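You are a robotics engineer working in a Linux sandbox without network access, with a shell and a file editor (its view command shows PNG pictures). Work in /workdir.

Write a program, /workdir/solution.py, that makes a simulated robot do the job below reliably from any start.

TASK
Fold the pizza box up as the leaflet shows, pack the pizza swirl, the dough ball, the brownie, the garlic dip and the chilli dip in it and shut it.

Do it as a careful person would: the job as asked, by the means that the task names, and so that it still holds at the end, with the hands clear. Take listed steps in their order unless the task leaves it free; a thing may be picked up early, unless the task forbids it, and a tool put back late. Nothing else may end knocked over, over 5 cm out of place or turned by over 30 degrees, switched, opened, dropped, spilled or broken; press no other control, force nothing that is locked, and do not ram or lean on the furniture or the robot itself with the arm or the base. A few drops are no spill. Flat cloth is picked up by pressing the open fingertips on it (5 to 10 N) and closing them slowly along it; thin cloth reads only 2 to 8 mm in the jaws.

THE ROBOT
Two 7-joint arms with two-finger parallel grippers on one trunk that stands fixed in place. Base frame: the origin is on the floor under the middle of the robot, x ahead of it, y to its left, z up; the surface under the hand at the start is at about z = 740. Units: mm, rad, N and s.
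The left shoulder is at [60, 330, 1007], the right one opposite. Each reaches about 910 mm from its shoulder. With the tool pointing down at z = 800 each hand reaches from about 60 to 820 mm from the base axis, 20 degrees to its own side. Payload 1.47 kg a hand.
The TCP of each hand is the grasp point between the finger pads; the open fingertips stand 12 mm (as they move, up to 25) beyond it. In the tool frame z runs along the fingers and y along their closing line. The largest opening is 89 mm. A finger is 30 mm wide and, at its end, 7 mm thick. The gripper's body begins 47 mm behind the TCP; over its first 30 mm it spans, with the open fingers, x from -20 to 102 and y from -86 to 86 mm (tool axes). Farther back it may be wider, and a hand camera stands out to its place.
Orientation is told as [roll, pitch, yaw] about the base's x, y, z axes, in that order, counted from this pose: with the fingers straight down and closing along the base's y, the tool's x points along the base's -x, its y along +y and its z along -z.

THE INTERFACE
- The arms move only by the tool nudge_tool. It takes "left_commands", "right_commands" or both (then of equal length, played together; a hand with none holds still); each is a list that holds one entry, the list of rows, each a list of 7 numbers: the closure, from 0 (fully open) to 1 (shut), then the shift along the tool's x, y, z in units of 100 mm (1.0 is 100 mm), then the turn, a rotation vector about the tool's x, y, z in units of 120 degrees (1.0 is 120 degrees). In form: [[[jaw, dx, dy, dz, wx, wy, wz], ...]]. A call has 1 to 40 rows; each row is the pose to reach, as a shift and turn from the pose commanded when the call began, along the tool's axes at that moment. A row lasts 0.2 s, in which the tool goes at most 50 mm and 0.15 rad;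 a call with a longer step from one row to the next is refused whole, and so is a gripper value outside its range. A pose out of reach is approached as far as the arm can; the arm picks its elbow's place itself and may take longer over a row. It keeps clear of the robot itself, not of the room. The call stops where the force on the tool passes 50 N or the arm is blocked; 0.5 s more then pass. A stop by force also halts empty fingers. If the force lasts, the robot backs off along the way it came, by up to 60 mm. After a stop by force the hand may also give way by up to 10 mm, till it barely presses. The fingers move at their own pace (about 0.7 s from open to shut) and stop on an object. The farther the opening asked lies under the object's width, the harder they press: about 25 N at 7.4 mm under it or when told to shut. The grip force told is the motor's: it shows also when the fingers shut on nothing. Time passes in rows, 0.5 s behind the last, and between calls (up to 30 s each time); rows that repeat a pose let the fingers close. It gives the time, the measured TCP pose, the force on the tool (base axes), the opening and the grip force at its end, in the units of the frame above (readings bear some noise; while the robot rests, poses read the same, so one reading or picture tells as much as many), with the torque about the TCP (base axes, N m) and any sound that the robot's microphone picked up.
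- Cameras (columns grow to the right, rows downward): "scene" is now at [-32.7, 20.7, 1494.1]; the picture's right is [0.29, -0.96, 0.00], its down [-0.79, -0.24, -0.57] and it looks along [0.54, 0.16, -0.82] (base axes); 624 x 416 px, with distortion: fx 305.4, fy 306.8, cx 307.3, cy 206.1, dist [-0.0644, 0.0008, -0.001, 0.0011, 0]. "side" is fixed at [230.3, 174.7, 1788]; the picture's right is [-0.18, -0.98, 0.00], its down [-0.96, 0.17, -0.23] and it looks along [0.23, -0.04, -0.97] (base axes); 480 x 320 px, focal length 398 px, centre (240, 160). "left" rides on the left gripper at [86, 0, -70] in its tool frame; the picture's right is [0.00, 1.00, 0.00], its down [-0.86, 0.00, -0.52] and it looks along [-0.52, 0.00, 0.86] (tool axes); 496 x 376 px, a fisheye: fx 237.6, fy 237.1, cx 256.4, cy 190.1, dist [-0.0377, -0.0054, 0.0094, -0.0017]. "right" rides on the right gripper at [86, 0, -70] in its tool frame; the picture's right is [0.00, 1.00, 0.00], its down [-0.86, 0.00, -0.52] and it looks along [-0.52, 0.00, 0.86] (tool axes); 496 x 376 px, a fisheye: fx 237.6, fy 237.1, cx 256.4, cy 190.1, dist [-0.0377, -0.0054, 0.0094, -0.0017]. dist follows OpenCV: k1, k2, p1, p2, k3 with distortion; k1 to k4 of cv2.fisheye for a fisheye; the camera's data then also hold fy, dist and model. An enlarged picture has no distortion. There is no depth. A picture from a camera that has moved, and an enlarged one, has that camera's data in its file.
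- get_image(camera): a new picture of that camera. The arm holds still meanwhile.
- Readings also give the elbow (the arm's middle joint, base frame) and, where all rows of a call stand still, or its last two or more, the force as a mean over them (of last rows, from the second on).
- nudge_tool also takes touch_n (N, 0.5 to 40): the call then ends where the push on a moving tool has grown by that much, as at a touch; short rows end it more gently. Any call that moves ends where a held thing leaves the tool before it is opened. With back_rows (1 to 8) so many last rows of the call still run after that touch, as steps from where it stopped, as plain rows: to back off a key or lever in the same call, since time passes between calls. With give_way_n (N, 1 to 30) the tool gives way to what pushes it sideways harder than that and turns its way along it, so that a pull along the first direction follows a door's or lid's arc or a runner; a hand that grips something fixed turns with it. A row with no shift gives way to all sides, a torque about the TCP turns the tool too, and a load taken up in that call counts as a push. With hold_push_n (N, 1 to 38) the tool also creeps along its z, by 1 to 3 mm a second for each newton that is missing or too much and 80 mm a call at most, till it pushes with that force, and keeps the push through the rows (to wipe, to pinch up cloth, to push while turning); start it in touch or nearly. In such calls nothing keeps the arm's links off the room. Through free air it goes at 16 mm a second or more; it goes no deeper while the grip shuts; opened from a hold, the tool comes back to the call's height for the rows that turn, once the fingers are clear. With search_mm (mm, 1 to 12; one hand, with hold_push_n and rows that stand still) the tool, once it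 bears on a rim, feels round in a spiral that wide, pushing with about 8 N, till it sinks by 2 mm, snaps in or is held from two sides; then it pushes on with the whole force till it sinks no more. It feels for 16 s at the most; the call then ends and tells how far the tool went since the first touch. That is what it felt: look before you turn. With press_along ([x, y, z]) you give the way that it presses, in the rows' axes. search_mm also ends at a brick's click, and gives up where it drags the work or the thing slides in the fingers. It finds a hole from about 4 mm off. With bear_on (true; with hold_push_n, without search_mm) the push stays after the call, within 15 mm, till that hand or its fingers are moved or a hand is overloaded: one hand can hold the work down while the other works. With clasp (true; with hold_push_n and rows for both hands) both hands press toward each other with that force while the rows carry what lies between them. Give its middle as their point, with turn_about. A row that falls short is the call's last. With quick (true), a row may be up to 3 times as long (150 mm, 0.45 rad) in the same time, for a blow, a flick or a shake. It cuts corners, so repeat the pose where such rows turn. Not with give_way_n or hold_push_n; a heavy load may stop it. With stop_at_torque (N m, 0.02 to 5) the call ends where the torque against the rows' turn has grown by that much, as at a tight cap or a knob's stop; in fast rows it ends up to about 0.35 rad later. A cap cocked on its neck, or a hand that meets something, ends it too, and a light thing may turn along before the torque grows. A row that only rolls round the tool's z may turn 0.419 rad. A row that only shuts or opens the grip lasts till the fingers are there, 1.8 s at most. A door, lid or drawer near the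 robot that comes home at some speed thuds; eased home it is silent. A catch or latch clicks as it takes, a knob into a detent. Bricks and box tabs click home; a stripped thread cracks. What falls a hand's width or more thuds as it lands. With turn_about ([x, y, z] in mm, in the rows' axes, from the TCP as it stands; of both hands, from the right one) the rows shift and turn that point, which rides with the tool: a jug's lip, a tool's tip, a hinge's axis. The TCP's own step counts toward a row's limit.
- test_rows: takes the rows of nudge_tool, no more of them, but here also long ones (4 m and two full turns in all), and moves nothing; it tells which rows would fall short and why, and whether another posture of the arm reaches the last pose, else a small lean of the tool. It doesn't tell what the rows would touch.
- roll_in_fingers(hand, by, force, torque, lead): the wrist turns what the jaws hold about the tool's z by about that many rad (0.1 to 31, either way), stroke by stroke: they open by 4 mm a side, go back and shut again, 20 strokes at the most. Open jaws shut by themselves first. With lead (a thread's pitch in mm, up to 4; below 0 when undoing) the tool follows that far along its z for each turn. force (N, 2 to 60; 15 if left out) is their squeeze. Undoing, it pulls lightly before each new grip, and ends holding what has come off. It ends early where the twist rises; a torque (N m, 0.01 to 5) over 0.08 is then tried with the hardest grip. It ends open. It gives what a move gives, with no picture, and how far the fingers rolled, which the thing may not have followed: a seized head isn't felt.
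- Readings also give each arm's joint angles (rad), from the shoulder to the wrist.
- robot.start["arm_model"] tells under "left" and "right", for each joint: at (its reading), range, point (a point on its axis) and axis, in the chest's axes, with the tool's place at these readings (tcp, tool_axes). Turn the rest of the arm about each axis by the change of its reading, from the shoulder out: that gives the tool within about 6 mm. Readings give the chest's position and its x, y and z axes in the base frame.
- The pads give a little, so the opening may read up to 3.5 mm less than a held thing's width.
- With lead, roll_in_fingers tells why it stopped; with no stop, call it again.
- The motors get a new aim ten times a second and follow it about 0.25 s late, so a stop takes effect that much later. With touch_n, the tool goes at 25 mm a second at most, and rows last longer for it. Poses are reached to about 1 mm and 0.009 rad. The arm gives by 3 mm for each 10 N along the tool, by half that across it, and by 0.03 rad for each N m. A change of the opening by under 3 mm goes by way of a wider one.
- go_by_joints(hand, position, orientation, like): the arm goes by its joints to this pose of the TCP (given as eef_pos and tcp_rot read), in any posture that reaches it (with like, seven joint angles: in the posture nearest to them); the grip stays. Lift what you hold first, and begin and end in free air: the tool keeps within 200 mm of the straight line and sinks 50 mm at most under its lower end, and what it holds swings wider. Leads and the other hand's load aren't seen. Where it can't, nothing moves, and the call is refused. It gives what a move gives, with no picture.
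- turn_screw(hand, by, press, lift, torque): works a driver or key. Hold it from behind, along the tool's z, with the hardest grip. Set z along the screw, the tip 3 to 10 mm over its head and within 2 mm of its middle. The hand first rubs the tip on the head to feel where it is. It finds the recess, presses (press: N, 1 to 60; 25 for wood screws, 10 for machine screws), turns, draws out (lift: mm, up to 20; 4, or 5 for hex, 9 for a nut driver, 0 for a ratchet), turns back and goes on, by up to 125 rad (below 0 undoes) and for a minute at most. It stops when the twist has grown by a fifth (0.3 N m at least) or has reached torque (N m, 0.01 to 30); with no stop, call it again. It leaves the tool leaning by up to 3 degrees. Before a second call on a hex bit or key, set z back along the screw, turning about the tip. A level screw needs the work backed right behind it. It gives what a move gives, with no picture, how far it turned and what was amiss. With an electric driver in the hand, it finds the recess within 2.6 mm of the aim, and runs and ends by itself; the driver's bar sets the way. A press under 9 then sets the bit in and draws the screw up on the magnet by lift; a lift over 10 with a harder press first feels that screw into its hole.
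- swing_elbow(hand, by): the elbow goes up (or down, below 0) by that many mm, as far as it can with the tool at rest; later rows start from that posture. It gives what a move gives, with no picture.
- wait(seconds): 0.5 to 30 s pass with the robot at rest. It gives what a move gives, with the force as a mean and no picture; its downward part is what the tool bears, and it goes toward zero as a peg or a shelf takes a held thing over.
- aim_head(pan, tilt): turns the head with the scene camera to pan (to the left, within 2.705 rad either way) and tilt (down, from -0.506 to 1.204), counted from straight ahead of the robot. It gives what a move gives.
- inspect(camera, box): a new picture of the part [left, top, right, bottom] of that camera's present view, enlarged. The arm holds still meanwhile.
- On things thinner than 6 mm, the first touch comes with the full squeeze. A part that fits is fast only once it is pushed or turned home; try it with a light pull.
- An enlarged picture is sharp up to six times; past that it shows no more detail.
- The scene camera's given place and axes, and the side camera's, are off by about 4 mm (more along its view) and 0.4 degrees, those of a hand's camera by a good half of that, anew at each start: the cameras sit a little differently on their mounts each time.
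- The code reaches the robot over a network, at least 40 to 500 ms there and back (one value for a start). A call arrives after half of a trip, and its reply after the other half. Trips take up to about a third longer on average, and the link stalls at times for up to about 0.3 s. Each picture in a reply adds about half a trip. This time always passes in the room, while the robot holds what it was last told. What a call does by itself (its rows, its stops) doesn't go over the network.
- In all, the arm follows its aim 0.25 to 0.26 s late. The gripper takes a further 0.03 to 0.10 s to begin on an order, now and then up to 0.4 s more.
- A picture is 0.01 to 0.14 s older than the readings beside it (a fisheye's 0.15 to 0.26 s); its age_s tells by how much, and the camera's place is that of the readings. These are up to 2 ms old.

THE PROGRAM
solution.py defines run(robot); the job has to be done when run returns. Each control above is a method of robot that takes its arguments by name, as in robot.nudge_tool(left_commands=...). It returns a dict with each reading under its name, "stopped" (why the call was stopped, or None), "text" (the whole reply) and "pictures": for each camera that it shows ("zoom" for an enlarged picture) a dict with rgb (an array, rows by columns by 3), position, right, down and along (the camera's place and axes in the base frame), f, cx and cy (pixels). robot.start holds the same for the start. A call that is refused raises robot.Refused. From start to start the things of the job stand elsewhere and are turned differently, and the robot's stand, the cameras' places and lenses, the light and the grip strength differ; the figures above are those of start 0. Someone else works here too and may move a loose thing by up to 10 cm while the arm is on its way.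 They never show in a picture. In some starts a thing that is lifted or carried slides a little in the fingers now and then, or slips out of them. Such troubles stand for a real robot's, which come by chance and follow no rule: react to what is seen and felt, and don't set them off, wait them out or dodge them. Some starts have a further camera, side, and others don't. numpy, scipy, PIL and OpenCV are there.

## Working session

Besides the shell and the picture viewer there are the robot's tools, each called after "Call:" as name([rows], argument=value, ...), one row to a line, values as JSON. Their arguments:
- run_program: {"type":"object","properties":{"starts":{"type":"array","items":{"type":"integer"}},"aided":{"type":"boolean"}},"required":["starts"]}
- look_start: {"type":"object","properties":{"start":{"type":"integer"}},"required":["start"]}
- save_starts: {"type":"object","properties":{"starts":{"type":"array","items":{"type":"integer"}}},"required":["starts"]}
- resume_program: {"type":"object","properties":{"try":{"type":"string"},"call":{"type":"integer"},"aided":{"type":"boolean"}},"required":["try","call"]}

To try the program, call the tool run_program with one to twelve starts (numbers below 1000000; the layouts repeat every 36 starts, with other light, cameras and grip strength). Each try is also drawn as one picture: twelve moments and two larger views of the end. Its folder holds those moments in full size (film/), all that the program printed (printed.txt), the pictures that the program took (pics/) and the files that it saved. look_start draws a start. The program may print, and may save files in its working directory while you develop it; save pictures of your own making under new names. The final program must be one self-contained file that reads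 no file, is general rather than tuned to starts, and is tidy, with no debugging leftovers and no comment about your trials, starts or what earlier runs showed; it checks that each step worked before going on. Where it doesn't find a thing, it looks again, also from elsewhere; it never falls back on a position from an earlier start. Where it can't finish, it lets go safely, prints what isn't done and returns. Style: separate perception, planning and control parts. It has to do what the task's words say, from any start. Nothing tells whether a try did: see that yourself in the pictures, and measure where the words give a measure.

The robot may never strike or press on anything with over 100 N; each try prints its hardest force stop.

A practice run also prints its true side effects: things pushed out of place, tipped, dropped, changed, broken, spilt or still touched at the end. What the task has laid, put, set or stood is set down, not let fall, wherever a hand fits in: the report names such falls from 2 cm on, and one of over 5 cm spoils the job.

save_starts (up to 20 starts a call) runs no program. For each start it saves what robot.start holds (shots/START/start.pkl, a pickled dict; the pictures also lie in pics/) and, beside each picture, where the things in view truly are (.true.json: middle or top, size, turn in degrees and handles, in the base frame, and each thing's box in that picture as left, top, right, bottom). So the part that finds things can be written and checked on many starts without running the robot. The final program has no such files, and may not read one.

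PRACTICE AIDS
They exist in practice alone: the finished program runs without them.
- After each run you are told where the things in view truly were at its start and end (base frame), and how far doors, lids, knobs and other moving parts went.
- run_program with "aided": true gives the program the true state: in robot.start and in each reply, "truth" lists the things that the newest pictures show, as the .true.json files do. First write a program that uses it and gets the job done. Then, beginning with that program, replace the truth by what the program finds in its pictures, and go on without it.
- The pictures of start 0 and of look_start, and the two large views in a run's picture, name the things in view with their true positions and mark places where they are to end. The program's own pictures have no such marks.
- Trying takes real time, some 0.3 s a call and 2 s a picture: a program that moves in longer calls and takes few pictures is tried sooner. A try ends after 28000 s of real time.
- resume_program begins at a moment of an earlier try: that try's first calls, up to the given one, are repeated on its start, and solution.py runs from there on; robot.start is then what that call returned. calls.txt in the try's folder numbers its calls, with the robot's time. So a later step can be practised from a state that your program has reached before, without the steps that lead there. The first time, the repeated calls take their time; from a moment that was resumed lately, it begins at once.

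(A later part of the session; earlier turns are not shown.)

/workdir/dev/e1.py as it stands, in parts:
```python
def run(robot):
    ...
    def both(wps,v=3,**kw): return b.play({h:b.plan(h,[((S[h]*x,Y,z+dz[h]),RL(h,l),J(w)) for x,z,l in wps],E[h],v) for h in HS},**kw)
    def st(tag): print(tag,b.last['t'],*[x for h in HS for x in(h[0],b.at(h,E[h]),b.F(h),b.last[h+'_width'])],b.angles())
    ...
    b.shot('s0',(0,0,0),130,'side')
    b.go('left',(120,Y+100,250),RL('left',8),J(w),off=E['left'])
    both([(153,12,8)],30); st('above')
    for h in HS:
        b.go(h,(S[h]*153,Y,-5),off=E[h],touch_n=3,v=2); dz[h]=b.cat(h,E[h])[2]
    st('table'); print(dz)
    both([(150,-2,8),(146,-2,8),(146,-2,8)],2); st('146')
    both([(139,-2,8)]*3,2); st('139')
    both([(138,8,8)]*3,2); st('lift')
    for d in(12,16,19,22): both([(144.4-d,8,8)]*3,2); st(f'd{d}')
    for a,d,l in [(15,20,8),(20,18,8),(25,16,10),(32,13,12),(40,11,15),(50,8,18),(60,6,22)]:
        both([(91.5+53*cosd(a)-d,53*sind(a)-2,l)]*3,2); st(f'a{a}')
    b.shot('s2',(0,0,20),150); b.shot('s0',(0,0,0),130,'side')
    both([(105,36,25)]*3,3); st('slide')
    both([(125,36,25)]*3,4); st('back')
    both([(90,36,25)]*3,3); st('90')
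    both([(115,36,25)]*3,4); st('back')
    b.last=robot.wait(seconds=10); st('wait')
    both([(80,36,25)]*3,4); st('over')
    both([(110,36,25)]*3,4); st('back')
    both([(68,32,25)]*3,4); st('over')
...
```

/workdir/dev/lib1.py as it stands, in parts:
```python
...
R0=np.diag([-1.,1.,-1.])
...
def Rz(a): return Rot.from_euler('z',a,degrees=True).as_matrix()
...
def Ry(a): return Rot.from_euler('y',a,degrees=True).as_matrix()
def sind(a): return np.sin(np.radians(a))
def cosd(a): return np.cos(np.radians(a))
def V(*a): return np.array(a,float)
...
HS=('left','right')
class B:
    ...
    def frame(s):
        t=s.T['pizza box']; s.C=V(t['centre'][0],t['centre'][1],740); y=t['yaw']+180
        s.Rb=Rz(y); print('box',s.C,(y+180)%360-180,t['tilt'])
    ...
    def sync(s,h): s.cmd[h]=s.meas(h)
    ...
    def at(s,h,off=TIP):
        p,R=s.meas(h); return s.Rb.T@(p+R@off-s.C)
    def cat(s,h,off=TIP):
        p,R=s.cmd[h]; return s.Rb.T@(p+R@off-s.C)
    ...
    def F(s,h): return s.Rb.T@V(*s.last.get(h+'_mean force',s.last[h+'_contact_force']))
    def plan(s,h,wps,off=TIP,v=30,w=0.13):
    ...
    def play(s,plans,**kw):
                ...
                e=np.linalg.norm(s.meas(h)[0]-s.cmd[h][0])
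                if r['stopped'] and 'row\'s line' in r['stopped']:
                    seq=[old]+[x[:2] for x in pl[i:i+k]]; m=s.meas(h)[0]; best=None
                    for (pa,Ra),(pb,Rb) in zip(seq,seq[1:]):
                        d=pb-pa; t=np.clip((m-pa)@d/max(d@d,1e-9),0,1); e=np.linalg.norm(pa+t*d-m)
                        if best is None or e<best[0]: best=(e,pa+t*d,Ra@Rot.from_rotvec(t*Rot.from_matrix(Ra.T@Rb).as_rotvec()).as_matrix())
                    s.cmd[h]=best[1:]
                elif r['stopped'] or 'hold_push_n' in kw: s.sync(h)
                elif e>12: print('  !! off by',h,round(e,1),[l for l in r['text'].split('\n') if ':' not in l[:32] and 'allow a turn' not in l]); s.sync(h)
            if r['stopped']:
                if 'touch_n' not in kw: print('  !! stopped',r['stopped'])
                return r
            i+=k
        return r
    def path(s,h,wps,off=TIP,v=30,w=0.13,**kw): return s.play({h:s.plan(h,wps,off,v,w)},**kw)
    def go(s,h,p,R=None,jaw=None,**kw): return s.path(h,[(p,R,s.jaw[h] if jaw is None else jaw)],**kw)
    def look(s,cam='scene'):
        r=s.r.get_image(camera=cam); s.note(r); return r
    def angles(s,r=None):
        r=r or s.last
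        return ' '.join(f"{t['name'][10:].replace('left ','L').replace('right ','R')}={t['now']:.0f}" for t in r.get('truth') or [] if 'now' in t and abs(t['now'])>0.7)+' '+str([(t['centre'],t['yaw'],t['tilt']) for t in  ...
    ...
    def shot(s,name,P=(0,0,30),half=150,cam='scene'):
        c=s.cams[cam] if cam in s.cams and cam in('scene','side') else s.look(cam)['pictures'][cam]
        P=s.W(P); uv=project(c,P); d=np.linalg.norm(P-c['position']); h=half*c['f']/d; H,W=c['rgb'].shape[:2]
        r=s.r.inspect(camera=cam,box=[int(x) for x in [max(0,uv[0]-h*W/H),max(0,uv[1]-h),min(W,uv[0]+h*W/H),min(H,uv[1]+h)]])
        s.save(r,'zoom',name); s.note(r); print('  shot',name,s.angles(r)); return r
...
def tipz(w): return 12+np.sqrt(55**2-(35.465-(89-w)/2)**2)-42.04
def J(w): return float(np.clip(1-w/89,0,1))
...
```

```bash
cd /workdir; head -20 runs/018_start30/printed.txt
```

```text
box [369. 121. 740.] 18.0 0
  shot s0  [([369.0, 121.0, 741.0], -162.0, 0)]
above 9.2 l [154.2 -18.5  11. ] [ 0.2 -0.1  0.5] 40.6 r [-153.   -20.    12.4] [ 0.3 -0.2  0.5] 40.8  [([369.0, 121.0, 741.0], -162.0, 0)]
table 13.6 l [152.8 -19.8   0.8] [0.6 0.9 0. ] 39.9 r [-153.6  -20.3    0.7] [0.1 0.4 0.8] 40.8  [([369.0, 121.0, 741.0], -162.0, 0)]
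{'left': np.float64(0.7927951780596914), 'right': np.float64(0.6927951780596686)}
146 15.3 l [145.9 -19.4   0.9] [2.  0.2 2.1] 40.4 r [-147.3  -19.3    0.9] [-3.2 -0.5  5.3] 40.5  [([369.0, 121.0, 741.0], -162.0, 0)]
139 17.2 l [142.7 -19.1   0.8] [ 6.3 -0.3  0.2] 41.0 r [-143.3  -20.     0.8] [-8.3 -0.9  7.4] 42.2  [([368.0, 121.0, 742.0], -161.0, 0)]
lift 19.5 l [142.6 -18.6  10.9] [ 8.3 -0.4 -0.1] 41.5 r [-142.9  -20.3    7. ] [-8.3  0.1 -0.3] 41.3 back wall=-1 [([369.0, 121.0, 749.0], -161.0, 1)]
d12 21.3 l [142.4 -18.5  12. ] [13.9 -0.3 -0.1] 42.8 r [-141.7  -20.2    6.3] [-14.    0.2  -0.4] 42.9 Rside=2 Lside=2 back wall=-1 [([369.0, 121.0, 748.0], -161.0, 1)]
  !! off by left 13.4 []
d16 22.8 l [141.7 -18.2  13.4] [18.1  0.6  0.4] 43.7 r [-140.4  -20.4    5.3] [-18.4  -0.3  -0.4] 43.5 Rside=5 Lside=9 [([370.0, 122.0, 744.0], -161.0, 1)]
  !! off by right 18.0 []
d19 25.7 l [135.2 -18.9  13.8] [29.8  1.1  4. ] 46.0 r [-143.5  -19.5    3.8] [-27.8  -0.5   1.3] 45.7 Rside=4 Lside=14 [([366.0, 120.0, 741.0], -162.0, 0)]
  !! off by left 18.3 []
  !! off by right 12.4 []
d22 29.0 l [139.  -19.7  19.5] [38.3  1.8  9.9] 47.2 r [-135.1  -19.2    6. ] [-43.9  -1.1   3.1] 48.3 Rside=6 Lside=21 [([372.0, 122.0, 741.0], -162.0, 0)]
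  !! stopped stopped in row 8 (left hand): the force on the tool passed its limit at 51 N (the readings are from after the stop); the commanded pose is now the measured one
a15 31.2 l [139.  -18.2  22.5] [4.2 0.4 0. ] 62.7 r [-134.5  -20.5    7.5] [-3.3  0.  -1.6] 40.8 Rside=2 Lside=11 back wall=-1 [([377.0, 124.0, 750.0], -161.0, 2)]
  !! off by left 17.2 []
a20 34.1 l [138.5 -19.8  26.6] [20.7  2.6  7. ] 44.0 r [-135.2  -19.3   13.9] [-19.9  -1.2   0.3] 44.0 Rside=14 Lside=29 [([373.0, 122.0, 741.0], -162.0, 0)]
```

```bash
cd /workdir; python - <<'EOF'
s=open('dev/lib1.py').read()
s=s.replace("""                elif e>12: print('  !! off by',h,round(e,1),[l for l in r['text'].split('\\n') if ':' not in l[:32] and 'allow a turn' not in l]); s.sync(h)""",
"""                elif e>8+np.linalg.norm(r[h+'_contact_force']): print('  !! off by',h,round(e,1),[l for l in r['text'].split('\\n') if ':' not in l[:32] and 'allow a turn' not in l]); s.sync(h)""")
open('dev/lib1.py','w').write(s)
s=open('dev/e1.py').read()
a=s.index("    both([(138,8,8)]*3"); z=s.index("    b.shot('s2'")
s=s[:a]+"""    xa=144.4
    for a,P,l in [(9,10,8),(9,16,8),(10,21,8),(15,22,8),(22,20,8),(30,16,11),(40,12,14),(50,9,18),(60,7,22)]:
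        x=91.5+53*cosd(a); pl={}; Pm=(b.F('left')[0]-b.F('right')[0])/2
        for h in HS:
            c=b.cat(h,E[h]); m=b.at(h,E[h])
            c[0]+=S[h]*(x-xa-(P-Pm)*0.7); c[2]+=53*sind(a)+0.5-m[2]-S[h]*0.2*(P-Pm)
            pl[h]=b.plan(h,[(c,RL(h,l))]*3,E[h],2)
        b.play(pl); xa=x; st(f'a{a}')
    if b.F('left')[0]<2: return
"""+s[z:]
open('dev/e1.py','w').write(s)
EOF
cat dev/lib1.py dev/e1.py > solution.py
```

```text
(no output)
```

Call:
run_program(starts=[30], aided=true)

```text
start 30: the program ran to its end; ended at 111 s after 33 calls; force stops 0; side effects: none; picture: runs/019_start30/film.png
truly, at the start (base frame, mm): pizza box middle [369.0, 121.0, 741.0], turned -162.0 degrees; pizza swirl middle [348.0, 445.0, 761.0], turned 92.0 degrees; pizza box inside top [370.0, 119.0, 743.0], turned -162.0 degrees; dough ball middle [443.0, 448.0, 764.0], turned 132.0 degrees; brownie middle [538.0, 451.0, 760.0], turned 100.0 degrees; garlic dip middle [393.0, 525.0, 762.0], turned -88.0 degrees; chilli dip middle [489.0, 528.0, 762.0], turned -68.0 degrees; pizza box left back ear middle [520.0, 42.0, 741.0], turned to 0.0 degrees (shut 90.0, open 0.0); pizza box left lid wing middle [549.0, -77.0, 741.0], turned to 0.0 degrees (shut 90.0, open 0.0); pizza box inner wall middle [312.0, 294.0, 741.0], turned to -0.0 degrees (shut 90.0, open 0.0); pizza box back wall middle [408.0, 4.0, 741.0], turned to -0.0 degrees (shut 90.0, open 0.0); pizza box lid middle [446.0, -108.0, 741.0], turned to 0.0 degrees (shut 90.0, open 0.0); pizza box wall top middle [321.0, 266.0, 741.0], turned to -0.0 degrees (shut 90.0, open 0.0); white serving board middle [442.0, 488.0, 745.0], turned -88.0 degrees; pizza box left side middle [481.0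, 158.0, 741.0], turned to 0.0 degrees (shut 90.0, open 0.0); pizza box front wall middle [330.0, 238.0, 741.0], turned to -0.0 degrees (shut 90.0, open 0.0)
truly, at the end (base frame, mm): pizza box middle [408.0, 126.0, 741.0], turned -164.0 degrees; pizza swirl middle [348.0, 445.0, 761.0], turned 92.0 degrees; pizza box inside top [408.0, 124.0, 743.0], turned -164.0 degrees; dough ball middle [443.0, 448.0, 764.0], turned 132.0 degrees; brownie middle [538.0, 451.0, 760.0], turned 100.0 degrees; garlic dip middle [393.0, 525.0, 762.0], turned -88.0 degrees; chilli dip middle [489.0, 528.0, 762.0], turned -68.0 degrees; pizza box right side middle [298.0, 95.0, 756.0], turned to 33.8 degrees (shut 90.0, open 0.0); pizza box left side middle [518.0, 157.0, 754.0], turned to 28.4 degrees (shut 90.0, open 0.0); pizza box right back ear middle [332.0, -23.0, 756.0], turned to 0.0 degrees (shut 90.0, open 0.0); pizza box left back ear middle [551.0, 39.0, 754.0], turned to 0.0 degrees (shut 90.0, open 0.0); pizza box back wall middle [441.0, 7.0, 742.0], turned to 0.0 degrees (shut 90.0, open 0.0); pizza box right front ear middle [265.0, 213.0, 756.0], turned to 0.0 degrees (shut 90.0, open 0.0); pizza box left front ear middle [485.0, 275.0, 754.0], turned to -0.0 degrees (shut 90.0, open 0.0); pizza box front wall middle [374.0, 245.0, 742.0], turned to 0.0 degrees (shut 90.0, open 0.0); pizza box wall top middle [366.0, 273.0, 742.0], turned to 0.0 degrees (shut 90.0, open 0.0)
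truly, parts that move: pizza box left back ear turns from 90 (shut) to 0 (open) degrees: 0 at the start, 0 to 0 on the way, 0 at the end; pizza box left lid wing turns from 90 (shut) to 0 (open) degrees: 0 at the start, 0 to 0 on the way, 0 at the end; pizza box inner wall turns from 90 (shut) to 0 (open) degrees: -0 at the start, -0 to -0 on the way, -0 at the end; pizza box back wall turns from 90 (shut) to 0 (open) degrees: -0 at the start, -1.1 to -0 on the way, 0 at the end; pizza box lid turns from 90 (shut) to 0 (open) degrees: 0 at the start, 0 to 0 on the way, 0 at the end; pizza box wall top turns from 90 (shut) to 0 (open) degrees: -0 at the start, -0 to -0 on the way, 0 at the end; pizza box left side turns from 90 (shut) to 0 (open) degrees: 0 at the start, 0 to 58.1 on the way, 28.4 at the end; pizza box front wall turns from 90 (shut) to 0 (open) degrees: -0 at the start, -0 to 0.3 on the way, 0 at the end
], -161.0, 0)]
a40 30.1 l [130.6 -19.7  34.5] [13.2  0.3  5.6] 42.8 r [-127.7  -18.8   35.6] [-13.5  -0.9   5.3] 42.8 Rside=41 Lside=39 [([370.0, 122.0, 741.0], -162.0, 0)]
a50 32.2 l [124.4 -19.8  41.5] [9.8 0.3 4.8] 42.0 r [-123.6  -18.6   40.3] [-11.3  -0.5   5.9] 42.4 Rside=48 Lside=49 [([370.0, 122.0, 741.0], -162.0, 0)]
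a60 34.1 l [118.2 -19.9  46.6] [8.6 1.4 5.3] 41.6 r [-115.4  -18.3   47.1] [-8.1 -0.   5.6] 41.6 Rside=59 Lside=58 [([370.0, 122.0, 741.0], -162.0, 0)]
  shot s2 Rside=59 Lside=58 [([370.0, 122.0, 741.0], -162.0, 0)]
  shot s0 Rside=59 Lside=58 [([370.0, 122.0, 741.0], -162.0, 0)]
slide 37.0 l [104.8 -21.1  35.8] [ 0.3 -0.3 -0.3] 40.4 r [-103.9  -19.9   38.2] [-0.4 -0.3  0. ] 40.2 Rside=36 Lside=28 [([407.0, 126.0, 742.0], -164.0, 0)]
back 39.1 l [125.  -20.5  35.9] [-0.  -0.2  0.3] 40.4 r [-125.2  -20.5   38.2] [-0.  -0.1  0. ] 40.2 Lside=28 Rside=36 [([407.0, 126.0, 742.0], -164.0, 0)]
90 42.7 l [ 90.8 -20.7  37.2] [-0.  -0.2  0.1] 40.4 r [-90.1 -19.6  38. ] [ 0.3 -0.1 -0.2] 40.2 Rside=36 Lside=28 [([407.0, 126.0, 742.0], -164.0, 0)]
back 45.2 l [114.4 -20.7  36.6] [-0.2 -0.4 -0. ] 40.4 r [-115.2  -20.3   38.3] [-0.2  0.1 -0. ] 40.2 Rside=36 Lside=28 [([407.0, 126.0, 742.0], -164.0, 0)]
wait 55.9 l [114.4 -20.7  36.7] [-0.   0.1  0.1] 40.4 r [-115.2  -20.3   38.3] [ 0.  0. -0.] 40.2 Rside=36 Lside=28 [([407.0, 126.0, 742.0], -164.0, 0)]
over 58.8 l [ 79.9 -21.5  36.3] [ 0.1  0.1 -0.1] 40.4 r [-80.5 -20.5  37.5] [-0.1 -0.3 -0.1] 40.2 Rside=36 Lside=28 [([407.0, 126.0, 742.0], -164.0, 0)]
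back 61.7 l [110.9 -19.5  35.4] [ 0.2 -0.  -0.1] 40.4 r [-110.2  -19.7   37.9] [-0.5 -0.1  0.2] 40.2 Rside=36 Lside=28 [([407.0, 126.0, 742.0], -164.0, 0)]
over 65.0 l [ 68.8 -21.   32.3] [ 0.1 -0.  -0.1] 40.4 r [-67.8 -20.   33.8] [ 0.2 -0.   0.1] 40.2 Rside=34 Lside=28 [([408.0, 126.0, 741.0], -164.0, 0)]
  shot s4 Rside=34 Lside=28 [([408.0, 126.0, 741.0], -164.0, 0)]
  shot s0 Rside=34 Lside=28 [([408.0, 126.0, 741.0], -164.0, 0)]
back 69.1 l [104.5 -21.1  37.4] [ 0.1 -0.1 -0.3] 40.4 r [-106.1  -19.6   37.6] [-0.1  0.1 -0.1] 40.2 Rside=34 Lside=28 [([408.0, 126.0, 741.0], -164.0, 0)]
wait 79.8 l [104.5 -21.   37.4] [ 0.1  0.1 -0. ] 40.4 r [-106.   -19.7   37.5] [ 0. -0. -0.] 40.2 Rside=34 Lside=28 [([408.0, 126.0, 741.0], -164.0, 0)]
wait 110.6 l [104.5 -21.1  37.4] [0.1 0.  0. ] 40.4 r [-106.1  -19.8   37.5] [0.1 0.  0. ] 40.2 Rside=34 Lside=28 [([408.0, 126.0, 741.0], -164.0, 0)]
  shot s5 Rside=34 Lside=28 [([408.0, 126.0, 741.0], -164.0, 0)]
```

```bash
cd /workdir; head -18 runs/019_start30/printed.txt
```

```text
box [369. 121. 740.] 18.0 0
  shot s0  [([369.0, 121.0, 741.0], -162.0, 0)]
above 8.4 l [154.1 -19.8  10.2] [-0.1  0.6  0.3] 40.6 r [-153.3  -19.8   12.2] [0.3 0.1 0.3] 40.5  [([369.0, 121.0, 741.0], -162.0, 0)]
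table 13.1 l [153.5 -20.3   1. ] [0.3 0.4 0.9] 40.1 r [-154.1  -20.     1. ] [-1.  -1.4  0.4] 39.9  [([369.0, 121.0, 741.0], -162.0, 0)]
{'left': np.float64(0.9927951780596231), 'right': np.float64(0.9927951780596231)}
146 14.8 l [147.4 -20.    0.8] [1.9 1.  3.7] 40.9 r [-147.1  -19.2    0.9] [-3.9 -0.9  6. ] 40.7  [([369.0, 121.0, 741.0], -162.0, 0)]
139 16.8 l [142.8 -19.9   1. ] [ 6.  -0.3 -0.3] 41.2 r [-143.   -19.5    0.7] [-8.2 -1.4  9. ] 42.3  [([369.0, 121.0, 742.0], -162.0, 0)]
a9 18.9 l [142.6 -19.9   8.4] [ 9.4  0.  -0.3] 41.9 r [-143.   -20.     5.3] [-9.3  0.  -0.6] 42.3 back wall=-1 [([369.0, 121.0, 747.0], -161.0, 1)]
a9 20.8 l [142.4 -19.6   7.8] [13.7 -0.2 -0.6] 42.7 r [-141.8  -19.7    9.2] [-13.7   0.3  -0.2] 42.7 Rside=2 Lside=2 back wall=-1 [([369.0, 121.0, 748.0], -161.0, 0)]
a10 22.6 l [141.5 -19.   11. ] [20.4  0.2  0.3] 43.9 r [-139.4  -20.1   10.8] [-20.2  -0.5   0.5] 44.1 Rside=11 Lside=10 [([370.0, 122.0, 742.0], -161.0, 0)]
a15 24.3 l [140.7 -18.7  14.2] [21.5  0.1  1.1] 44.4 r [-138.2  -20.2   13.6] [-22.2  -0.4   1. ] 44.4 Rside=14 Lside=15 [([370.0, 122.0, 742.0], -161.0, 0)]
a22 26.2 l [138.1 -19.3  20.7] [19.4  0.3  2.4] 43.8 r [-136.1  -19.9   21.2] [-20.7  -0.9   3.1] 44.1 Rside=23 Lside=22 [([369.0, 122.0, 741.0], -161.0, 0)]
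a30 28.1 l [134.8 -19.5  28.1] [15.2  0.1  3.2] 43.4 r [-133.1  -18.9   27.9] [-15.6  -1.2   4. ] 43.2 Rside=31 Lside=31 [([369.0, 122.0, 741.0], -161.0, 0)]
a40 30.1 l [130.6 -19.7  34.5] [13.2  0.3  5.6] 42.8 r [-127.7  -18.8   35.6] [-13.5  -0.9   5.3] 42.8 Rside=41 Lside=39 [([370.0, 122.0, 741.0], -162.0, 0)]
a50 32.2 l [124.4 -19.8  41.5] [9.8 0.3 4.8] 42.0 r [-123.6  -18.6   40.3] [-11.3  -0.5   5.9] 42.4 Rside=48 Lside=49 [([370.0, 122.0, 741.0], -162.0, 0)]
a60 34.1 l [118.2 -19.9  46.6] [8.6 1.4 5.3] 41.6 r [-115.4  -18.3   47.1] [-8.1 -0.   5.6] 41.6 Rside=59 Lside=58 [([370.0, 122.0, 741.0], -162.0, 0)]
  shot s2 Rside=59 Lside=58 [([370.0, 122.0, 741.0], -162.0, 0)]
  shot s0 Rside=59 Lside=58 [([370.0, 122.0, 741.0], -162.0, 0)]
```

```bash
cd /workdir; cat > dev/e1.py <<'EOF'
S={'left':1,'right':-1}
def sides1(b):
    Y=-20; w=40
    RL=lambda h,l:Ry(l*S[h])@Rz(-90)@R0
    E={h:V(0,w/2*S[h],tipz(w)) for h in HS}
    def both(wps,v=3,**kw): return b.play({h:b.plan(h,[((S[h]*x,Y,z+dz[h]),RL(h,l),J(w)) for x,z,l in wps],E[h],v) for h in HS},**kw)
    def st(tag): print(tag,b.last['t'],*[x for h in HS for x in(h[0],b.at(h,E[h]),b.F(h),b.last[h+'_width'])],b.angles())
    dz={h:0 for h in HS}
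    b.go('right',(-155,Y-60,150),RL('right',8),J(w),off=E['right'])
    b.shot('s0',(0,0,0),130,'side')
    b.go('left',(120,Y+100,250),RL('left',8),J(w),off=E['left'])
    both([(153,12,8)],30)
    for h in HS:
        b.go(h,(S[h]*153,Y,-5),off=E[h],touch_n=3,v=2); dz[h]=b.cat(h,E[h])[2]
    both([(150,-2,8),(146,-2,8),(146,-2,8)],2)
    both([(139,-2,8)]*3,2); st('139')
    xa=144.4
    for a,P,l in [(9,10,8),(9,16,8),(10,21,8),(15,22,8),(22,20,8),(30,15,8),(42,11,8),(55,8,8),(66,6,8),(50,3,8),(35,0,8)]:
        x=91.5+53*cosd(a); pl={}; Pm=(b.F('left')[0]-b.F('right')[0])/2
        for h in HS:
            c=b.cat(h,E[h]); m=b.at(h,E[h])
            c[0]+=S[h]*(x-xa-(P-Pm)*0.7); c[2]+=53*sind(a)+0.5-m[2]-S[h]*0.2*(P-Pm)
            pl[h]=b.plan(h,[(c,RL(h,l))]*3,E[h],2)
        b.play(pl); xa=x
        if a>40 or P<4: st(f'a{a}')
    both([(150,35,8)],5); st('free')
def sides2(b):
    Y=-20; w=40
    RL=lambda h,l:Ry(l*S[h])@Rz(-90)@R0
    E={h:V(0,w/2*S[h],tipz(w)) for h in HS}
    def both(wps,v=3,**kw): return b.play({h:b.plan(h,[((S[h]*x,Y,z),RL(h,l),J(w)) for x,z,l in wps],E[h],v) for h in HS},**kw)
    def st(tag): print(tag,b.last['t'],*[x for h in HS for x in(h[0],b.at(h,E[h]),b.F(h))],b.angles())
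    both([(145,30,25),(135,18,25)],6); st('in')
    both([(115,22,25)]*3,3); st('115')
    both([(100,28,25)]*3,3); st('100')
    both([(90,34,25)]*3,3); st('90')
    both([(115,34,25)]*3,4); st('back')
    b.last=b.r.wait(seconds=10); st('wait')
    both([(78,34,25)]*3,4); st('over')
    both([(110,34,25)]*3,4); st('back')
    both([(66,32,28)]*3,4); st('over')
    b.shot('s4',(0,0,20),150); b.shot('s0',(0,0,0),130,'side')
    both([(105,34,25)]*3,4); st('back')
    b.last=b.r.wait(seconds=10); st('wait')
    b.last=b.r.wait(seconds=30); st('wait')
def run(robot):
    b=B(robot); b.frame()
    sides1(b); b.frame(); sides2(b)
EOF
cat dev/lib1.py dev/e1.py > solution.py
```

```text
(no output)
```

Call:
run_program(starts=[30], aided=true)

```text
start 30: the program ran to its end; ended at 119 s after 34 calls; force stops 0; side effects: pizza box right side is still touched; pizza box left side is still touched; picture: runs/020_start30/film.png
truly, at the start (base frame, mm): pizza box middle [369.0, 121.0, 741.0], turned -162.0 degrees; pizza swirl middle [348.0, 445.0, 761.0], turned 92.0 degrees; pizza box inside top [370.0, 119.0, 743.0], turned -162.0 degrees; dough ball middle [443.0, 448.0, 764.0], turned 132.0 degrees; brownie middle [538.0, 451.0, 760.0], turned 100.0 degrees; garlic dip middle [393.0, 525.0, 762.0], turned -88.0 degrees; chilli dip middle [489.0, 528.0, 762.0], turned -68.0 degrees; pizza box left back ear middle [520.0, 42.0, 741.0], turned to 0.0 degrees (shut 90.0, open 0.0); pizza box left lid wing middle [549.0, -77.0, 741.0], turned to 0.0 degrees (shut 90.0, open 0.0); pizza box inner wall middle [312.0, 294.0, 741.0], turned to -0.0 degrees (shut 90.0, open 0.0); pizza box back wall middle [408.0, 4.0, 741.0], turned to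 -0.0 degrees (shut 90.0, open 0.0); pizza box lid middle [446.0, -108.0, 741.0], turned to 0.0 degrees (shut 90.0, open 0.0); pizza box wall top middle [321.0, 266.0, 741.0], turned to -0.0 degrees (shut 90.0, open 0.0); white serving board middle [442.0, 488.0, 745.0], turned -88.0 degrees; pizza box left side middle [481.0, 158.0, 741.0], turned to 0.0 degrees (shut 90.0, open 0.0); pizza box front wall middle [330.0, 238.0, 741.0], turned to -0.0 degrees (shut 90.0, open 0.0)
truly, at the end (base frame, mm): pizza box middle [382.0, 123.0, 742.0], turned -161.0 degrees; pizza swirl middle [348.0, 445.0, 761.0], turned 92.0 degrees; pizza box inside top [383.0, 121.0, 743.0], turned -161.0 degrees; dough ball middle [443.0, 448.0, 764.0], turned 132.0 degrees; brownie middle [538.0, 451.0, 760.0], turned 100.0 degrees; garlic dip middle [393.0, 525.0, 762.0], turned -88.0 degrees; chilli dip middle [489.0, 528.0, 762.0], turned -68.0 degrees; pizza box left side middle [469.0, 153.0, 768.0], turned to 88.7 degrees (shut 90.0, open 0.0); pizza box right side middle [281.0, 88.0, 763.0], turned to 54.2 degrees (shut 90.0, open 0.0); pizza box left back ear middle [510.0, 37.0, 768.0], turned to -1.1 degrees (shut 90.0, open 0.0); pizza box right back ear middle [321.0, -28.0, 763.0], turned to 0.0 degrees (shut 90.0, open 0.0); pizza box left front ear middle [430.0, 269.0, 768.0], turned to -1.2 degrees (shut 90.0, open 0.0); pizza box right front ear middle [241.0, 204.0, 763.0], turned to 0.0 degrees (shut 90.0, open 0.0); pizza box back wall middle [422.0, 6.0, 742.0], turned to 0.0 degrees (shut 90.0, open 0.0); pizza box front wall middle [342.0, 239.0, 742.0], turned to 0.0 degrees (shut 90.0, open 0.0); pizza box wall top middle [333.0, 268.0, 742.0], turned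 to 0.0 degrees (shut 90.0, open 0.0)
truly, parts that move: pizza box left back ear turns from 90 (shut) to 0 (open) degrees: 0 at the start, -5.8 to 0 on the way, -1.1 at the end; pizza box left lid wing turns from 90 (shut) to 0 (open) degrees: 0 at the start, 0 to 0 on the way, 0 at the end; pizza box inner wall turns from 90 (shut) to 0 (open) degrees: -0 at the start, -0 to -0 on the way, -0 at the end; pizza box back wall turns from 90 (shut) to 0 (open) degrees: -0 at the start, -1.2 to 0.1 on the way, 0 at the end; pizza box lid turns from 90 (shut) to 0 (open) degrees: 0 at the start, 0 to 0 on the way, 0 at the end; pizza box wall top turns from 90 (shut) to 0 (open) degrees: -0 at the start, -0 to -0 on the way, 0 at the end; pizza box left side turns from 90 (shut) to 0 (open) degrees: 0 at the start, 0 to 138.8 on the way, 88.7 at the end; pizza box front wall turns from 90 (shut) to 0 (open) degrees: -0 at the start, -0 to 0.3 on the way, 0 at the end
r [-125.1  -18.4   39.2] [-6.4 -0.   4.3] 41.5 Rside=47 Lside=47 [([370.0, 121.0, 741.0], -161.0, 0)]
a35 40.7 l [136.5 -20.6  30.4] [-0.1  0.4 -0.2] 40.3 r [-136.2  -19.9   28.5] [ 0.3 -0.   0.1] 40.4 Rside=32 Lside=32 [([370.0, 120.0, 741.0], -161.0, 0)]
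free 42.3 l [149.9 -19.5  36.4] [ 0.  -0.5  0.2] 40.3 r [-150.5  -19.2   36.6] [0.4 1.8 0.2] 40.4 Rside=32 Lside=32 [([370.0, 120.0, 741.0], -161.0, 0)]
box [370. 120. 740.] 19.0 0
in 44.2 l [134.9 -20.5  18.4] [ 0.4  0.4 -0.5] r [-135.   -19.9   19. ] [-0.1  0.6 -0.1] Lside=32 Rside=32 [([370.0, 120.0, 741.0], -161.0, 0)]
115 46.8 l [117.1 -20.2  23.1] [3.6 0.1 0.4] r [-115.9  -19.6   22.8] [-3.6  0.3  0.6] Rside=52 Lside=49 [([369.0, 120.0, 741.0], -161.0, 0)]
100 49.1 l [104.2 -18.8  28.9] [ 6.5 -0.3 -0.2] r [-104.   -19.6   27.6] [-6.   0.5 -0.4] Rside=65 Lside=65 [([369.0, 120.0, 742.0], -161.0, 0)]
90 51.0 l [ 94.2 -19.8  35. ] [ 6.  -0.5 -0.3] r [-93.  -19.6  33.1] [-5.9  0.2 -0.2] Rside=67 Lside=103 [([379.0, 123.0, 746.0], -161.0, 1)]
back 53.5 l [115.8 -20.5  34.3] [ 0.5  0.3 -0.4] r [-115.7  -20.6   34. ] [-0.4  0.1 -0.4] Rside=41 Lside=59 back wall=-1 [([374.0, 121.0, 757.0], -161.0, 3)]
wait 64.2 l [115.8 -20.6  34.4] [ 0.5 -0.  -0.2] r [-115.6  -20.6   34. ] [-0.5 -0.  -0.3] Rside=41 Lside=59 back wall=-1 [([374.0, 121.0, 757.0], -161.0, 3)]
over 67.5 l [ 81.1 -20.3  35. ] [4.5 0.  0.7] r [-81.3 -19.7  32.7] [-5.2 -0.3 -0.6] Rside=69 Lside=134 [([389.0, 126.0, 744.0], -161.0, 1)]
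back 70.2 l [110.7 -19.6  34. ] [0.5 0.2 0. ] r [-110.1  -20.3   34.6] [-0.3  0.4 -0.3] Rside=43 Lside=79 Lback ear=-1 [([380.0, 123.0, 749.0], -161.0, 4)]
over 73.7 l [ 71.3 -20.9  34.8] [7.1 0.2 2.6] r [-68.7 -18.7  32.4] [-5.4 -1.3  2.6] Rside=101 Lside=138 Lback ear=-5 Lfront ear=-5 [([386.0, 125.0, 741.0], -161.0, 0)]
  shot s4 Rside=101 Lside=138 Lback ear=-5 Lfront ear=-5 [([386.0, 125.0, 741.0], -161.0, 0)]
  shot s0 Rside=102 Lside=139 Lback ear=-6 Lfront ear=-6 [([386.0, 125.0, 741.0], -161.0, 0)]
back 77.8 l [105.2 -20.4  33.5] [0.8 0.2 0. ] r [-106.2  -19.9   33.9] [-0.5 -0.  -0.2] Lside=89 Rside=54 Lback ear=-1 Lfront ear=-1 [([382.0, 123.0, 742.0], -161.0, 0)]
wait 88.5 l [105.2 -20.4  33.5] [ 0.7 -0.  -0.3] r [-106.1  -20.    33.9] [-0.8  0.1 -0.1] Lside=89 Rside=54 Lback ear=-1 Lfront ear=-1 [([382.0, 123.0, 742.0], -161.0, 0)]
wait 119.2 l [105.1 -20.5  33.5] [ 0.7 -0.  -0.3] r [-106.1  -20.    33.9] [-0.7  0.1 -0.1] Lside=89 Rside=54 Lback ear=-1 Lfront ear=-1 [([382.0, 123.0, 742.0], -161.0, 0)]
```

```bash
cd /workdir; head -10 runs/020_start30/printed.txt
```

```text
box [369. 121. 740.] 18.0 0
  shot s0  [([369.0, 121.0, 741.0], -162.0, 0)]
139 16.7 l [142.5 -19.7   1. ] [ 5.8  0.1 -0.3] 41.2 r [-143.3  -18.5    0.7] [-8.1  0.1  8.3] 41.9  [([368.0, 121.0, 742.0], -162.0, 0)]
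a42 30.4 l [129.  -19.5  36.5] [11.3  0.4  4.2] 42.4 r [-126.7  -18.5   37. ] [-11.5  -1.3   4.7] 42.4 Rside=43 Lside=42 [([370.0, 121.0, 741.0], -161.0, 0)]
a55 32.8 l [120.5 -19.6  44.1] [ 8.8 -0.1  4.6] 42.0 r [-119.1  -18.4   44. ] [-10.2  -0.7   6.9] 42.4 Rside=55 Lside=55 [([370.0, 121.0, 741.0], -161.0, 0)]
a66 34.9 l [113.1 -19.5  49.2] [6.8 1.6 4.4] 41.5 r [-110.2  -18.4   49.4] [-7.3  0.2  6.2] 41.5 Rside=66 Lside=65 [([370.0, 121.0, 741.0], -161.0, 0)]
a50 37.8 l [126.5 -19.5  39.8] [5.7 0.2 3.1] 41.5 r [-125.1  -18.4   39.2] [-6.4 -0.   4.3] 41.5 Rside=47 Lside=47 [([370.0, 121.0, 741.0], -161.0, 0)]
a35 40.7 l [136.5 -20.6  30.4] [-0.1  0.4 -0.2] 40.3 r [-136.2  -19.9   28.5] [ 0.3 -0.   0.1] 40.4 Rside=32 Lside=32 [([370.0, 120.0, 741.0], -161.0, 0)]
free 42.3 l [149.9 -19.5  36.4] [ 0.  -0.5  0.2] 40.3 r [-150.5  -19.2   36.6] [0.4 1.8 0.2] 40.4 Rside=32 Lside=32 [([370.0, 120.0, 741.0], -161.0, 0)]
box [370. 120. 740.] 19.0 0
```

```bash
cd /workdir; cat runs/020_start30/calls.txt | cut -c1-110 | sed -n 15,24p; cat >> dev/lib1.py <<'EOF'
S={'left':1,'right':-1}
def RS(h,l=15): return Ry(l*S[h])@Rz(-180 if h=='left' else 0)@R0
def up(b,h,z):
    p=b.at(h); b.sync(h); p[2]=z; b.go(h,p,v=40)
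def turn(b,h,p,R,yaw_from,yaw_to,jaw):
    n=int(abs(yaw_to-yaw_from)//100)+1; p0=b.cat(h)
    b.path(h,[(p0+(V(*p)-p0)*i/n,Rz(yaw_from+(yaw_to-yaw_from)*i/n)@R0,jaw) for i in range(1,n)]+[(p,R,jaw)],v=40)
def hold(b,h,x,y,R,F=20):
    b.go(h,(x,y,12),R,1,v=40)
    b.go(h,(x,y,-3),touch_n=3,v=3)
    b.play({h:[(*b.cmd[h],1)]*4},hold_push_n=F,bear_on=True); b.st('hold',h)
EOF
cat > dev/e2.py <<'EOF'
def wall(b,h,amax,test=False):
    s=S[h]; E=V(-15,0,23); R=RS(h,15); Y=0
    P=lambda a,r=38:(s*(91.5+r*cosd(a)+1.5*sind(a)),Y,1.5+r*sind(a)-1.5*cosd(a))
    b.path(h,[((s*150,Y,70),R,1),((s*145,Y,17),R,1)],E,v=30)
    b.path(h,[(P(a),R,1) for a in range(30,amax+1,5)]+[(P(amax),R,1)]*2,E,v=5); b.st('wall',h,E)
    if test:
        b.last=b.r.wait(seconds=25); b.st('wait',h,E)
        for k in range(2):
            b.path(h,[(P(a),R,1) for a in range(amax,59,-10)]+[(P(60),R,1)]*2,E,v=8); b.st('back',h,E)
            b.path(h,[(P(a),R,1) for a in range(60,amax+1,5)]+[(P(amax),R,1)]*2,E,v=8); b.st('wall',h,E)
    b.path(h,[(P(a),R,1) for a in range(amax,59,-10)]+[((s*115,Y,75),R,1)],E,v=10); b.st('back',h,E)
def ear(b,h,f,amax):
    s=S[h]; R=RS(h,10)
    def P(g,z=12):
        u=V(-s*sind(g),f*cosd(g),0); n=V(s*cosd(g),f*sind(g),0)
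        return V(s*92,f*93.3,z)+35*u+n*(1.5+15*abs(n[0])+11*abs(n[1]))
    b.path(h,[(P(0,75)+V(s*18,0,0),R,1),(P(0)+V(s*15,0,0),R,1)],v=30)
    b.path(h,[(P(g),R,1) for g in range(0,amax+1,10)]+[(P(amax),R,1)]*2,v=8); b.st('ear',h)
    b.path(h,[(P(g),R,1) for g in range(amax,49,-10)]+[(P(50,75),R,1)],v=15); b.st('back',h)
def sides2(b):
    for h in HS: up(b,h,90)
    turn(b,'left',(160,0,90),RS('left'),-90,-180,1); turn(b,'right',(-120,0,90),RS('right'),-90,0,1)
    b.shot('s0',(0,0,0),150,'side')
    b.go('right',(-25,0,70)); hold(b,'right',-25,0,RS('right'))
    wall(b,'left',135,True)
    up(b,'right',75); b.go('right',(-140,0,75))
    b.go('left',(25,0,75)); hold(b,'left',25,0,RS('left'))
    wall(b,'right',150)
    ear(b,'right',1,140); ear(b,'right',-1,160)
    up(b,'left',75); b.go('left',(140,0,75))
    b.go('right',(-25,0,75),RS('right')); hold(b,'right',-25,0,RS('right'))
    ear(b,'left',-1,140); ear(b,'left',1,140)
    b.shot('s1',(0,0,20),150); b.shot('s0',(0,0,0),150,'side')
def run(robot):
    b=B(robot); b.look('side'); b.look('scene'); b.frame(); sides2(b)
EOF
cat dev/lib1.py dev/e2.py > solution.py
```

```text
15 30.4 s nudge_tool
16 32.8 s nudge_tool
17 34.9 s nudge_tool
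18 37.8 s nudge_tool
19 40.7 s nudge_tool
20 42.3 s nudge_tool
21 44.2 s nudge_tool
22 46.8 s nudge_tool
23 49.1 s nudge_tool
24 51.0 s nudge_tool
```

Call:
resume_program(try="020_start30", call=20, aided=true)

```text
start 30: the program ran to its end; ended at 185 s after 48 calls; force stops 1, the hardest at 50 N; side effects: pizza box is still touched; picture: runs/021_start30/film.png
truly, at the start (base frame, mm): pizza box middle [369.0, 121.0, 741.0], turned -162.0 degrees; pizza swirl middle [348.0, 445.0, 761.0], turned 92.0 degrees; pizza box inside top [370.0, 119.0, 743.0], turned -162.0 degrees; dough ball middle [443.0, 448.0, 764.0], turned 132.0 degrees; brownie middle [538.0, 451.0, 760.0], turned 100.0 degrees; garlic dip middle [393.0, 525.0, 762.0], turned -88.0 degrees; chilli dip middle [489.0, 528.0, 762.0], turned -68.0 degrees; pizza box left back ear middle [520.0, 42.0, 741.0], turned to 0.0 degrees (shut 90.0, open 0.0); pizza box left lid wing middle [549.0, -77.0, 741.0], turned to 0.0 degrees (shut 90.0, open 0.0); pizza box inner wall middle [312.0, 294.0, 741.0], turned to -0.0 degrees (shut 90.0, open 0.0); pizza box back wall middle [408.0, 4.0, 741.0], turned to -0.0 degrees (shut 90.0, open 0.0); pizza box lid middle [446.0, -108.0, 741.0], turned to 0.0 degrees (shut 90.0, open 0.0); pizza box wall top middle [321.0, 266.0, 741.0], turned to -0.0 degrees (shut 90.0, open 0.0); white serving board middle [442.0, 488.0, 745.0], turned -88.0 degrees; pizza box left side middle [481.0, 158.0, 741.0], turned to 0.0 degrees (shut 90.0, open 0.0); pizza box front wall middle [330.0, 238.0, 741.0], turned to -0.0 degrees (shut 90.0, open 0.0)
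truly, at the end (base frame, mm): pizza box middle [412.0, 158.0, 741.0], turned -156.0 degrees; pizza swirl middle [348.0, 445.0, 761.0], turned 92.0 degrees; pizza box inside top [413.0, 157.0, 743.0], turned -156.0 degrees; dough ball middle [443.0, 448.0, 764.0], turned 132.0 degrees; brownie middle [538.0, 451.0, 760.0], turned 100.0 degrees; garlic dip middle [393.0, 525.0, 762.0], turned -88.0 degrees; chilli dip middle [489.0, 528.0, 762.0], turned -68.0 degrees; pizza box right side middle [322.0, 118.0, 767.0], turned to 74.1 degrees (shut 90.0, open 0.0); pizza box left front ear middle [456.0, 313.0, 765.0], turned to -1.3 degrees (shut 90.0, open 0.0); pizza box front wall middle [362.0, 271.0, 742.0], turned to 0.1 degrees (shut 90.0, open 0.0); pizza box right back ear middle [373.0, 6.0, 767.0], turned to 1.6 degrees (shut 90.0, open 0.0); pizza box right front ear middle [305.0, 222.0, 775.0], turned to 71.4 degrees (shut 90.0, open 0.0); pizza box wall top middle [350.0, 298.0, 742.0], turned to 0.0 degrees (shut 90.0, open 0.0); pizza box inner wall middle [338.0, 325.0, 742.0], turned to -0.0 degrees (shut 90.0, open 0.0); pizza box back wall middle [463.0, 46.0, 741.0], turned to 0.1 degrees (shut 90.0, open 0.0); pizza box left side middle [506.0, 201.0, 766.0], turned to 64.6 degrees (shut 90.0, open 0.0)
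truly, parts that move: pizza box left back ear turns from 90 (shut) to 0 (open) degrees: 0 at the start, -1.7 to 0 on the way, -1.3 at the end; pizza box left lid wing turns from 90 (shut) to 0 (open) degrees: 0 at the start, 0 to 0 on the way, 0 at the end; pizza box inner wall turns from 90 (shut) to 0 (open) degrees: -0 at the start, -0 to -0 on the way, -0 at the end; pizza box back wall turns from 90 (shut) to 0 (open) degrees: -0 at the start, -1.1 to 0.3 on the way, 0.1 at the end; pizza box lid turns from 90 (shut) to 0 (open) degrees: 0 at the start, -0.1 to 0 on the way, -0.1 at the end; pizza box wall top turns from 90 (shut) to 0 (open) degrees: -0 at the start, -0 to -0 on the way, 0 at the end; pizza box left side turns from 90 (shut) to 0 (open) degrees: 0 at the start, 0 to 135.2 on the way, 64.6 at the end; pizza box front wall turns from 90 (shut) to 0 (open) degrees: -0 at the start, -0 to 0.3 on the way, 0.1 at the end
.4  5.9] F [-1.7  5.6 20.1] | Lside=80 Rside=32 Lback ear=-1 Lfront ear=-1 [([372.0, 123.0, 741.0], -162.0, 0)]
wall t=124.9 r at [-60.3   1.1  26. ] cmd [-59.3  -0.   21.8] F [-8.  -3.8 10.8] | Rside=142 Lside=80 Rfront ear=-14 Rback ear=-14 Lback ear=-1 Lfront ear=-1 [([373.0, 122.0, 741.0], -162.0, 0)]
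back t=128.7 r at [-114.8    1.2   74.3] cmd [-115.    0.   75.] F [-0.4  0.3 -0.2] | Lside=80 Rside=74 Lback ear=-1 Lfront ear=-1 Rfront ear=-2 Rback ear=-2 [([373.0, 122.0, 741.0], -162.0, 0)]
ear t=135.9 r at [-54.7  81.   11.7] cmd [-54.1  79.4  12. ] F [0.  0.4 0.2] | Rfront ear=136 Lside=80 Rside=70 Lback ear=-1 Lfront ear=-1 [([373.0, 122.0, 741.0], -162.0, 0)]
back t=139.7 r at [-77.7 131.5  75.8] cmd [-77.8 130.8  75. ] F [-0.1  0.   0.3] | Lside=80 Rfront ear=72 Rside=66 Lback ear=-1 Lfront ear=-1 [([373.0, 122.0, 741.0], -162.0, 0)]
  !! stopped stopped in row 12 (right hand): the force on the tool passed its limit at 50 N (the readings are from after the stop); the commanded pose is now the measured one
ear t=148.7 r at [-61.9 -67.9  10.9] cmd [-61.8 -67.   12. ] F [-0.4 -0.2 -0. ] | Rback ear=2 Rside=74 Lside=80 Rfront ear=72 Lback ear=-1 [([407.0, 155.0, 741.0], -155.0, 0)]
back t=152.8 r at [ -78.6 -131.2   75.5] cmd [ -77.8 -130.8   75. ] F [-1.3  0.2  0.3] | Rside=74 Rback ear=2 Lside=80 Rfront ear=72 Lback ear=-1 [([408.0, 155.0, 741.0], -155.0, 0)]
hold t=161.2 r at [-21.6   1.9   6. ] cmd [-21.6   1.9   6. ] F [-3.9 -3.7 16.2] | Rside=74 Lside=80 Rback ear=2 Lback ear=-1 Rfront ear=72 Lfront ear=-1 [([410.0, 158.0, 741.0], -155.0, 0)]
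ear t=168.5 l at [ 52.6 -78.7  11.6] cmd [ 54.1 -79.4  12. ] F [ 0.4  0.2 -0.3] | Rside=74 Rback ear=2 Lback ear=-1 Rfront ear=72 Lside=80 [([410.0, 158.0, 741.0], -155.0, 0)]
back t=172.2 l at [  77.4 -129.6   74.4] cmd [  77.8 -130.8   75. ] F [ 0.2  0.5 -0.4] | Rside=74 Rback ear=2 Rfront ear=72 Lback ear=-1 Lside=80 [([410.0, 158.0, 741.0], -155.0, 0)]
ear t=180.3 l at [53.5 80.4 11.9] cmd [54.1 79.4 12. ] F [-0.  -0.2  0.4] | Rside=74 Rfront ear=71 Lside=65 Rback ear=2 Lfront ear=-1 [([412.0, 158.0, 741.0], -156.0, 0)]
back t=184.0 l at [ 76.1 132.2  74.8] cmd [ 77.8 130.8  75. ] F [ 0.7 -0.5  0.3] | Rside=74 Lfront ear=-1 Rback ear=2 Rfront ear=71 Lside=65 [([412.0, 158.0, 741.0], -156.0, 0)]
  shot s1 Rside=74 Lfront ear=-1 Rback ear=2 Rfront ear=71 Lside=65 [([412.0, 158.0, 741.0], -156.0, 0)]
  shot s0 Rside=74 Lfront ear=-1 Rback ear=2 Rfront ear=71 Lside=65 [([412.0, 158.0, 741.0], -156.0, 0)]
```

```bash
cd /workdir; head -14 runs/021_start30/printed.txt; cat runs/021_start30/calls.txt | cut -c1-40 | sed -n 20,80p | paste - - - -
```

```text
box [370. 120. 740.] 18.0 0
  shot s0 Rside=32 Lside=32 [([370.0, 120.0, 741.0], -162.0, 0)]
hold t=57.5 r at [-22.3   2.4   6.1] cmd [-22.3   2.4   6.1] F [-4.7 -3.7 15.9] | Rside=32 Lside=32 [([372.0, 123.0, 741.0], -162.0, 0)]
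wall t=65.1 l at [68.2  0.4 30.9] cmd [65.7  0.  29.4] F [5.5 0.7 2. ] | Lside=135 Rside=32 Lfront ear=-1 [([372.0, 123.0, 741.0], -162.0, 0)]
wait t=90.8 l at [67.9  0.5 30.7] cmd [65.7  0.  29.4] F [5.2 0.7 1.6] | Lside=135 Rside=32 Lback ear=-2 Lfront ear=-2 [([372.0, 124.0, 741.0], -162.0, 0)]
back t=93.5 l at [111.4   0.2  32.5] cmd [111.8  -0.   33.7] F [ 0.2 -0.2 -0.2] | Lside=80 Rside=32 Lback ear=-1 Lfront ear=-1 [([372.0, 124.0, 741.0], -162.0, 0)]
wall t=97.8 l at [68.4 -0.1 30.8] cmd [65.7  0.  29.4] F [ 4.4 -0.4  2.1] | Lside=135 Rside=32 Lback ear=-2 Lfront ear=-2 [([372.0, 124.0, 741.0], -162.0, 0)]
back t=100.6 l at [112.2   0.5  32.4] cmd [111.8  -0.   33.7] F [-0.4 -0.7  0.1] | Lside=80 Rside=32 Lback ear=-1 Lfront ear=-1 [([372.0, 124.0, 741.0], -162.0, 0)]
wall t=104.9 l at [68.4  0.2 31. ] cmd [65.7  0.  29.4] F [4.5 0.1 1.6] | Lside=135 Rside=32 Lback ear=-2 Lfront ear=-2 [([372.0, 124.0, 741.0], -162.0, 0)]
back t=108.2 l at [114.1   0.4  74.5] cmd [115.   0.  75.] F [-0.2 -0.5 -0.1] | Lside=80 Rside=32 Lback ear=-1 Lfront ear=-1 [([372.0, 124.0, 741.0], -162.0, 0)]
  !! off by right 10.1 []
hold t=116.7 l at [26.4  0.4  5.9] cmd [26.4  0.4  5.9] F [-1.7  5.6 20.1] | Lside=80 Rside=32 Lback ear=-1 Lfront ear=-1 [([372.0, 123.0, 741.0], -162.0, 0)]
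wall t=124.9 r at [-60.3   1.1  26. ] cmd [-59.3  -0.   21.8] F [-8.  -3.8 10.8] | Rside=142 Lside=80 Rfront ear=-14 Rback ear=-14 Lback ear=-1 Lfront ear=-1 [([373.0, 122.0, 741.0], -162.0, 0)]
back t=128.7 r at [-114.8    1.2   74.3] cmd [-115.    0.   75.] F [-0.4  0.3 -0.2] | Lside=80 Rside=74 Lback ear=-1 Lfront ear=-1 Rfront ear=-2 Rback ear=-2 [([373.0, 122.0, 741.0], -162.0, 0)]
20 41.8 s nudge_tool	21 42.0 s get_image	22 42.3 s get_image	23 43.5 s nudge_tool
24 44.7 s nudge_tool	25 48.0 s nudge_tool	26 51.3 s nudge_tool	27 51.5 s inspect
28 53.3 s nudge_tool	29 54.4 s nudge_tool	30 55.9 s nudge_tool	31 57.5 s nudge_tool
32 58.8 s nudge_tool	33 65.1 s nudge_tool	34 90.8 s wait	35 93.5 s nudge_tool
36 97.8 s nudge_tool	37 100.6 s nudge_tool	38 104.9 s nudge_tool	39 108.2 s nudge_tool
40 109.5 s nudge_tool	41 111.0 s nudge_tool	42 112.7 s nudge_tool	43 113.8 s nudge_tool
44 115.2 s nudge_tool	45 116.7 s nudge_tool	46 118.2 s nudge_tool	47 124.9 s nudge_tool
48 128.7 s nudge_tool	49 131.0 s nudge_tool	50 135.9 s nudge_tool	51 139.7 s nudge_tool
52 142.8 s nudge_tool	53 148.7 s nudge_tool	54 152.8 s nudge_tool	55 153.9 s nudge_tool
56 155.4 s nudge_tool	57 157.2 s nudge_tool	58 158.3 s nudge_tool	59 159.7 s nudge_tool
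60 161.2 s nudge_tool	61 163.5 s nudge_tool	62 168.5 s nudge_tool	63 172.2 s nudge_tool
64 175.3 s nudge_tool	65 180.3 s nudge_tool	66 184.0 s nudge_tool	67 184.2 s inspect
68 184.7 s inspect			
```

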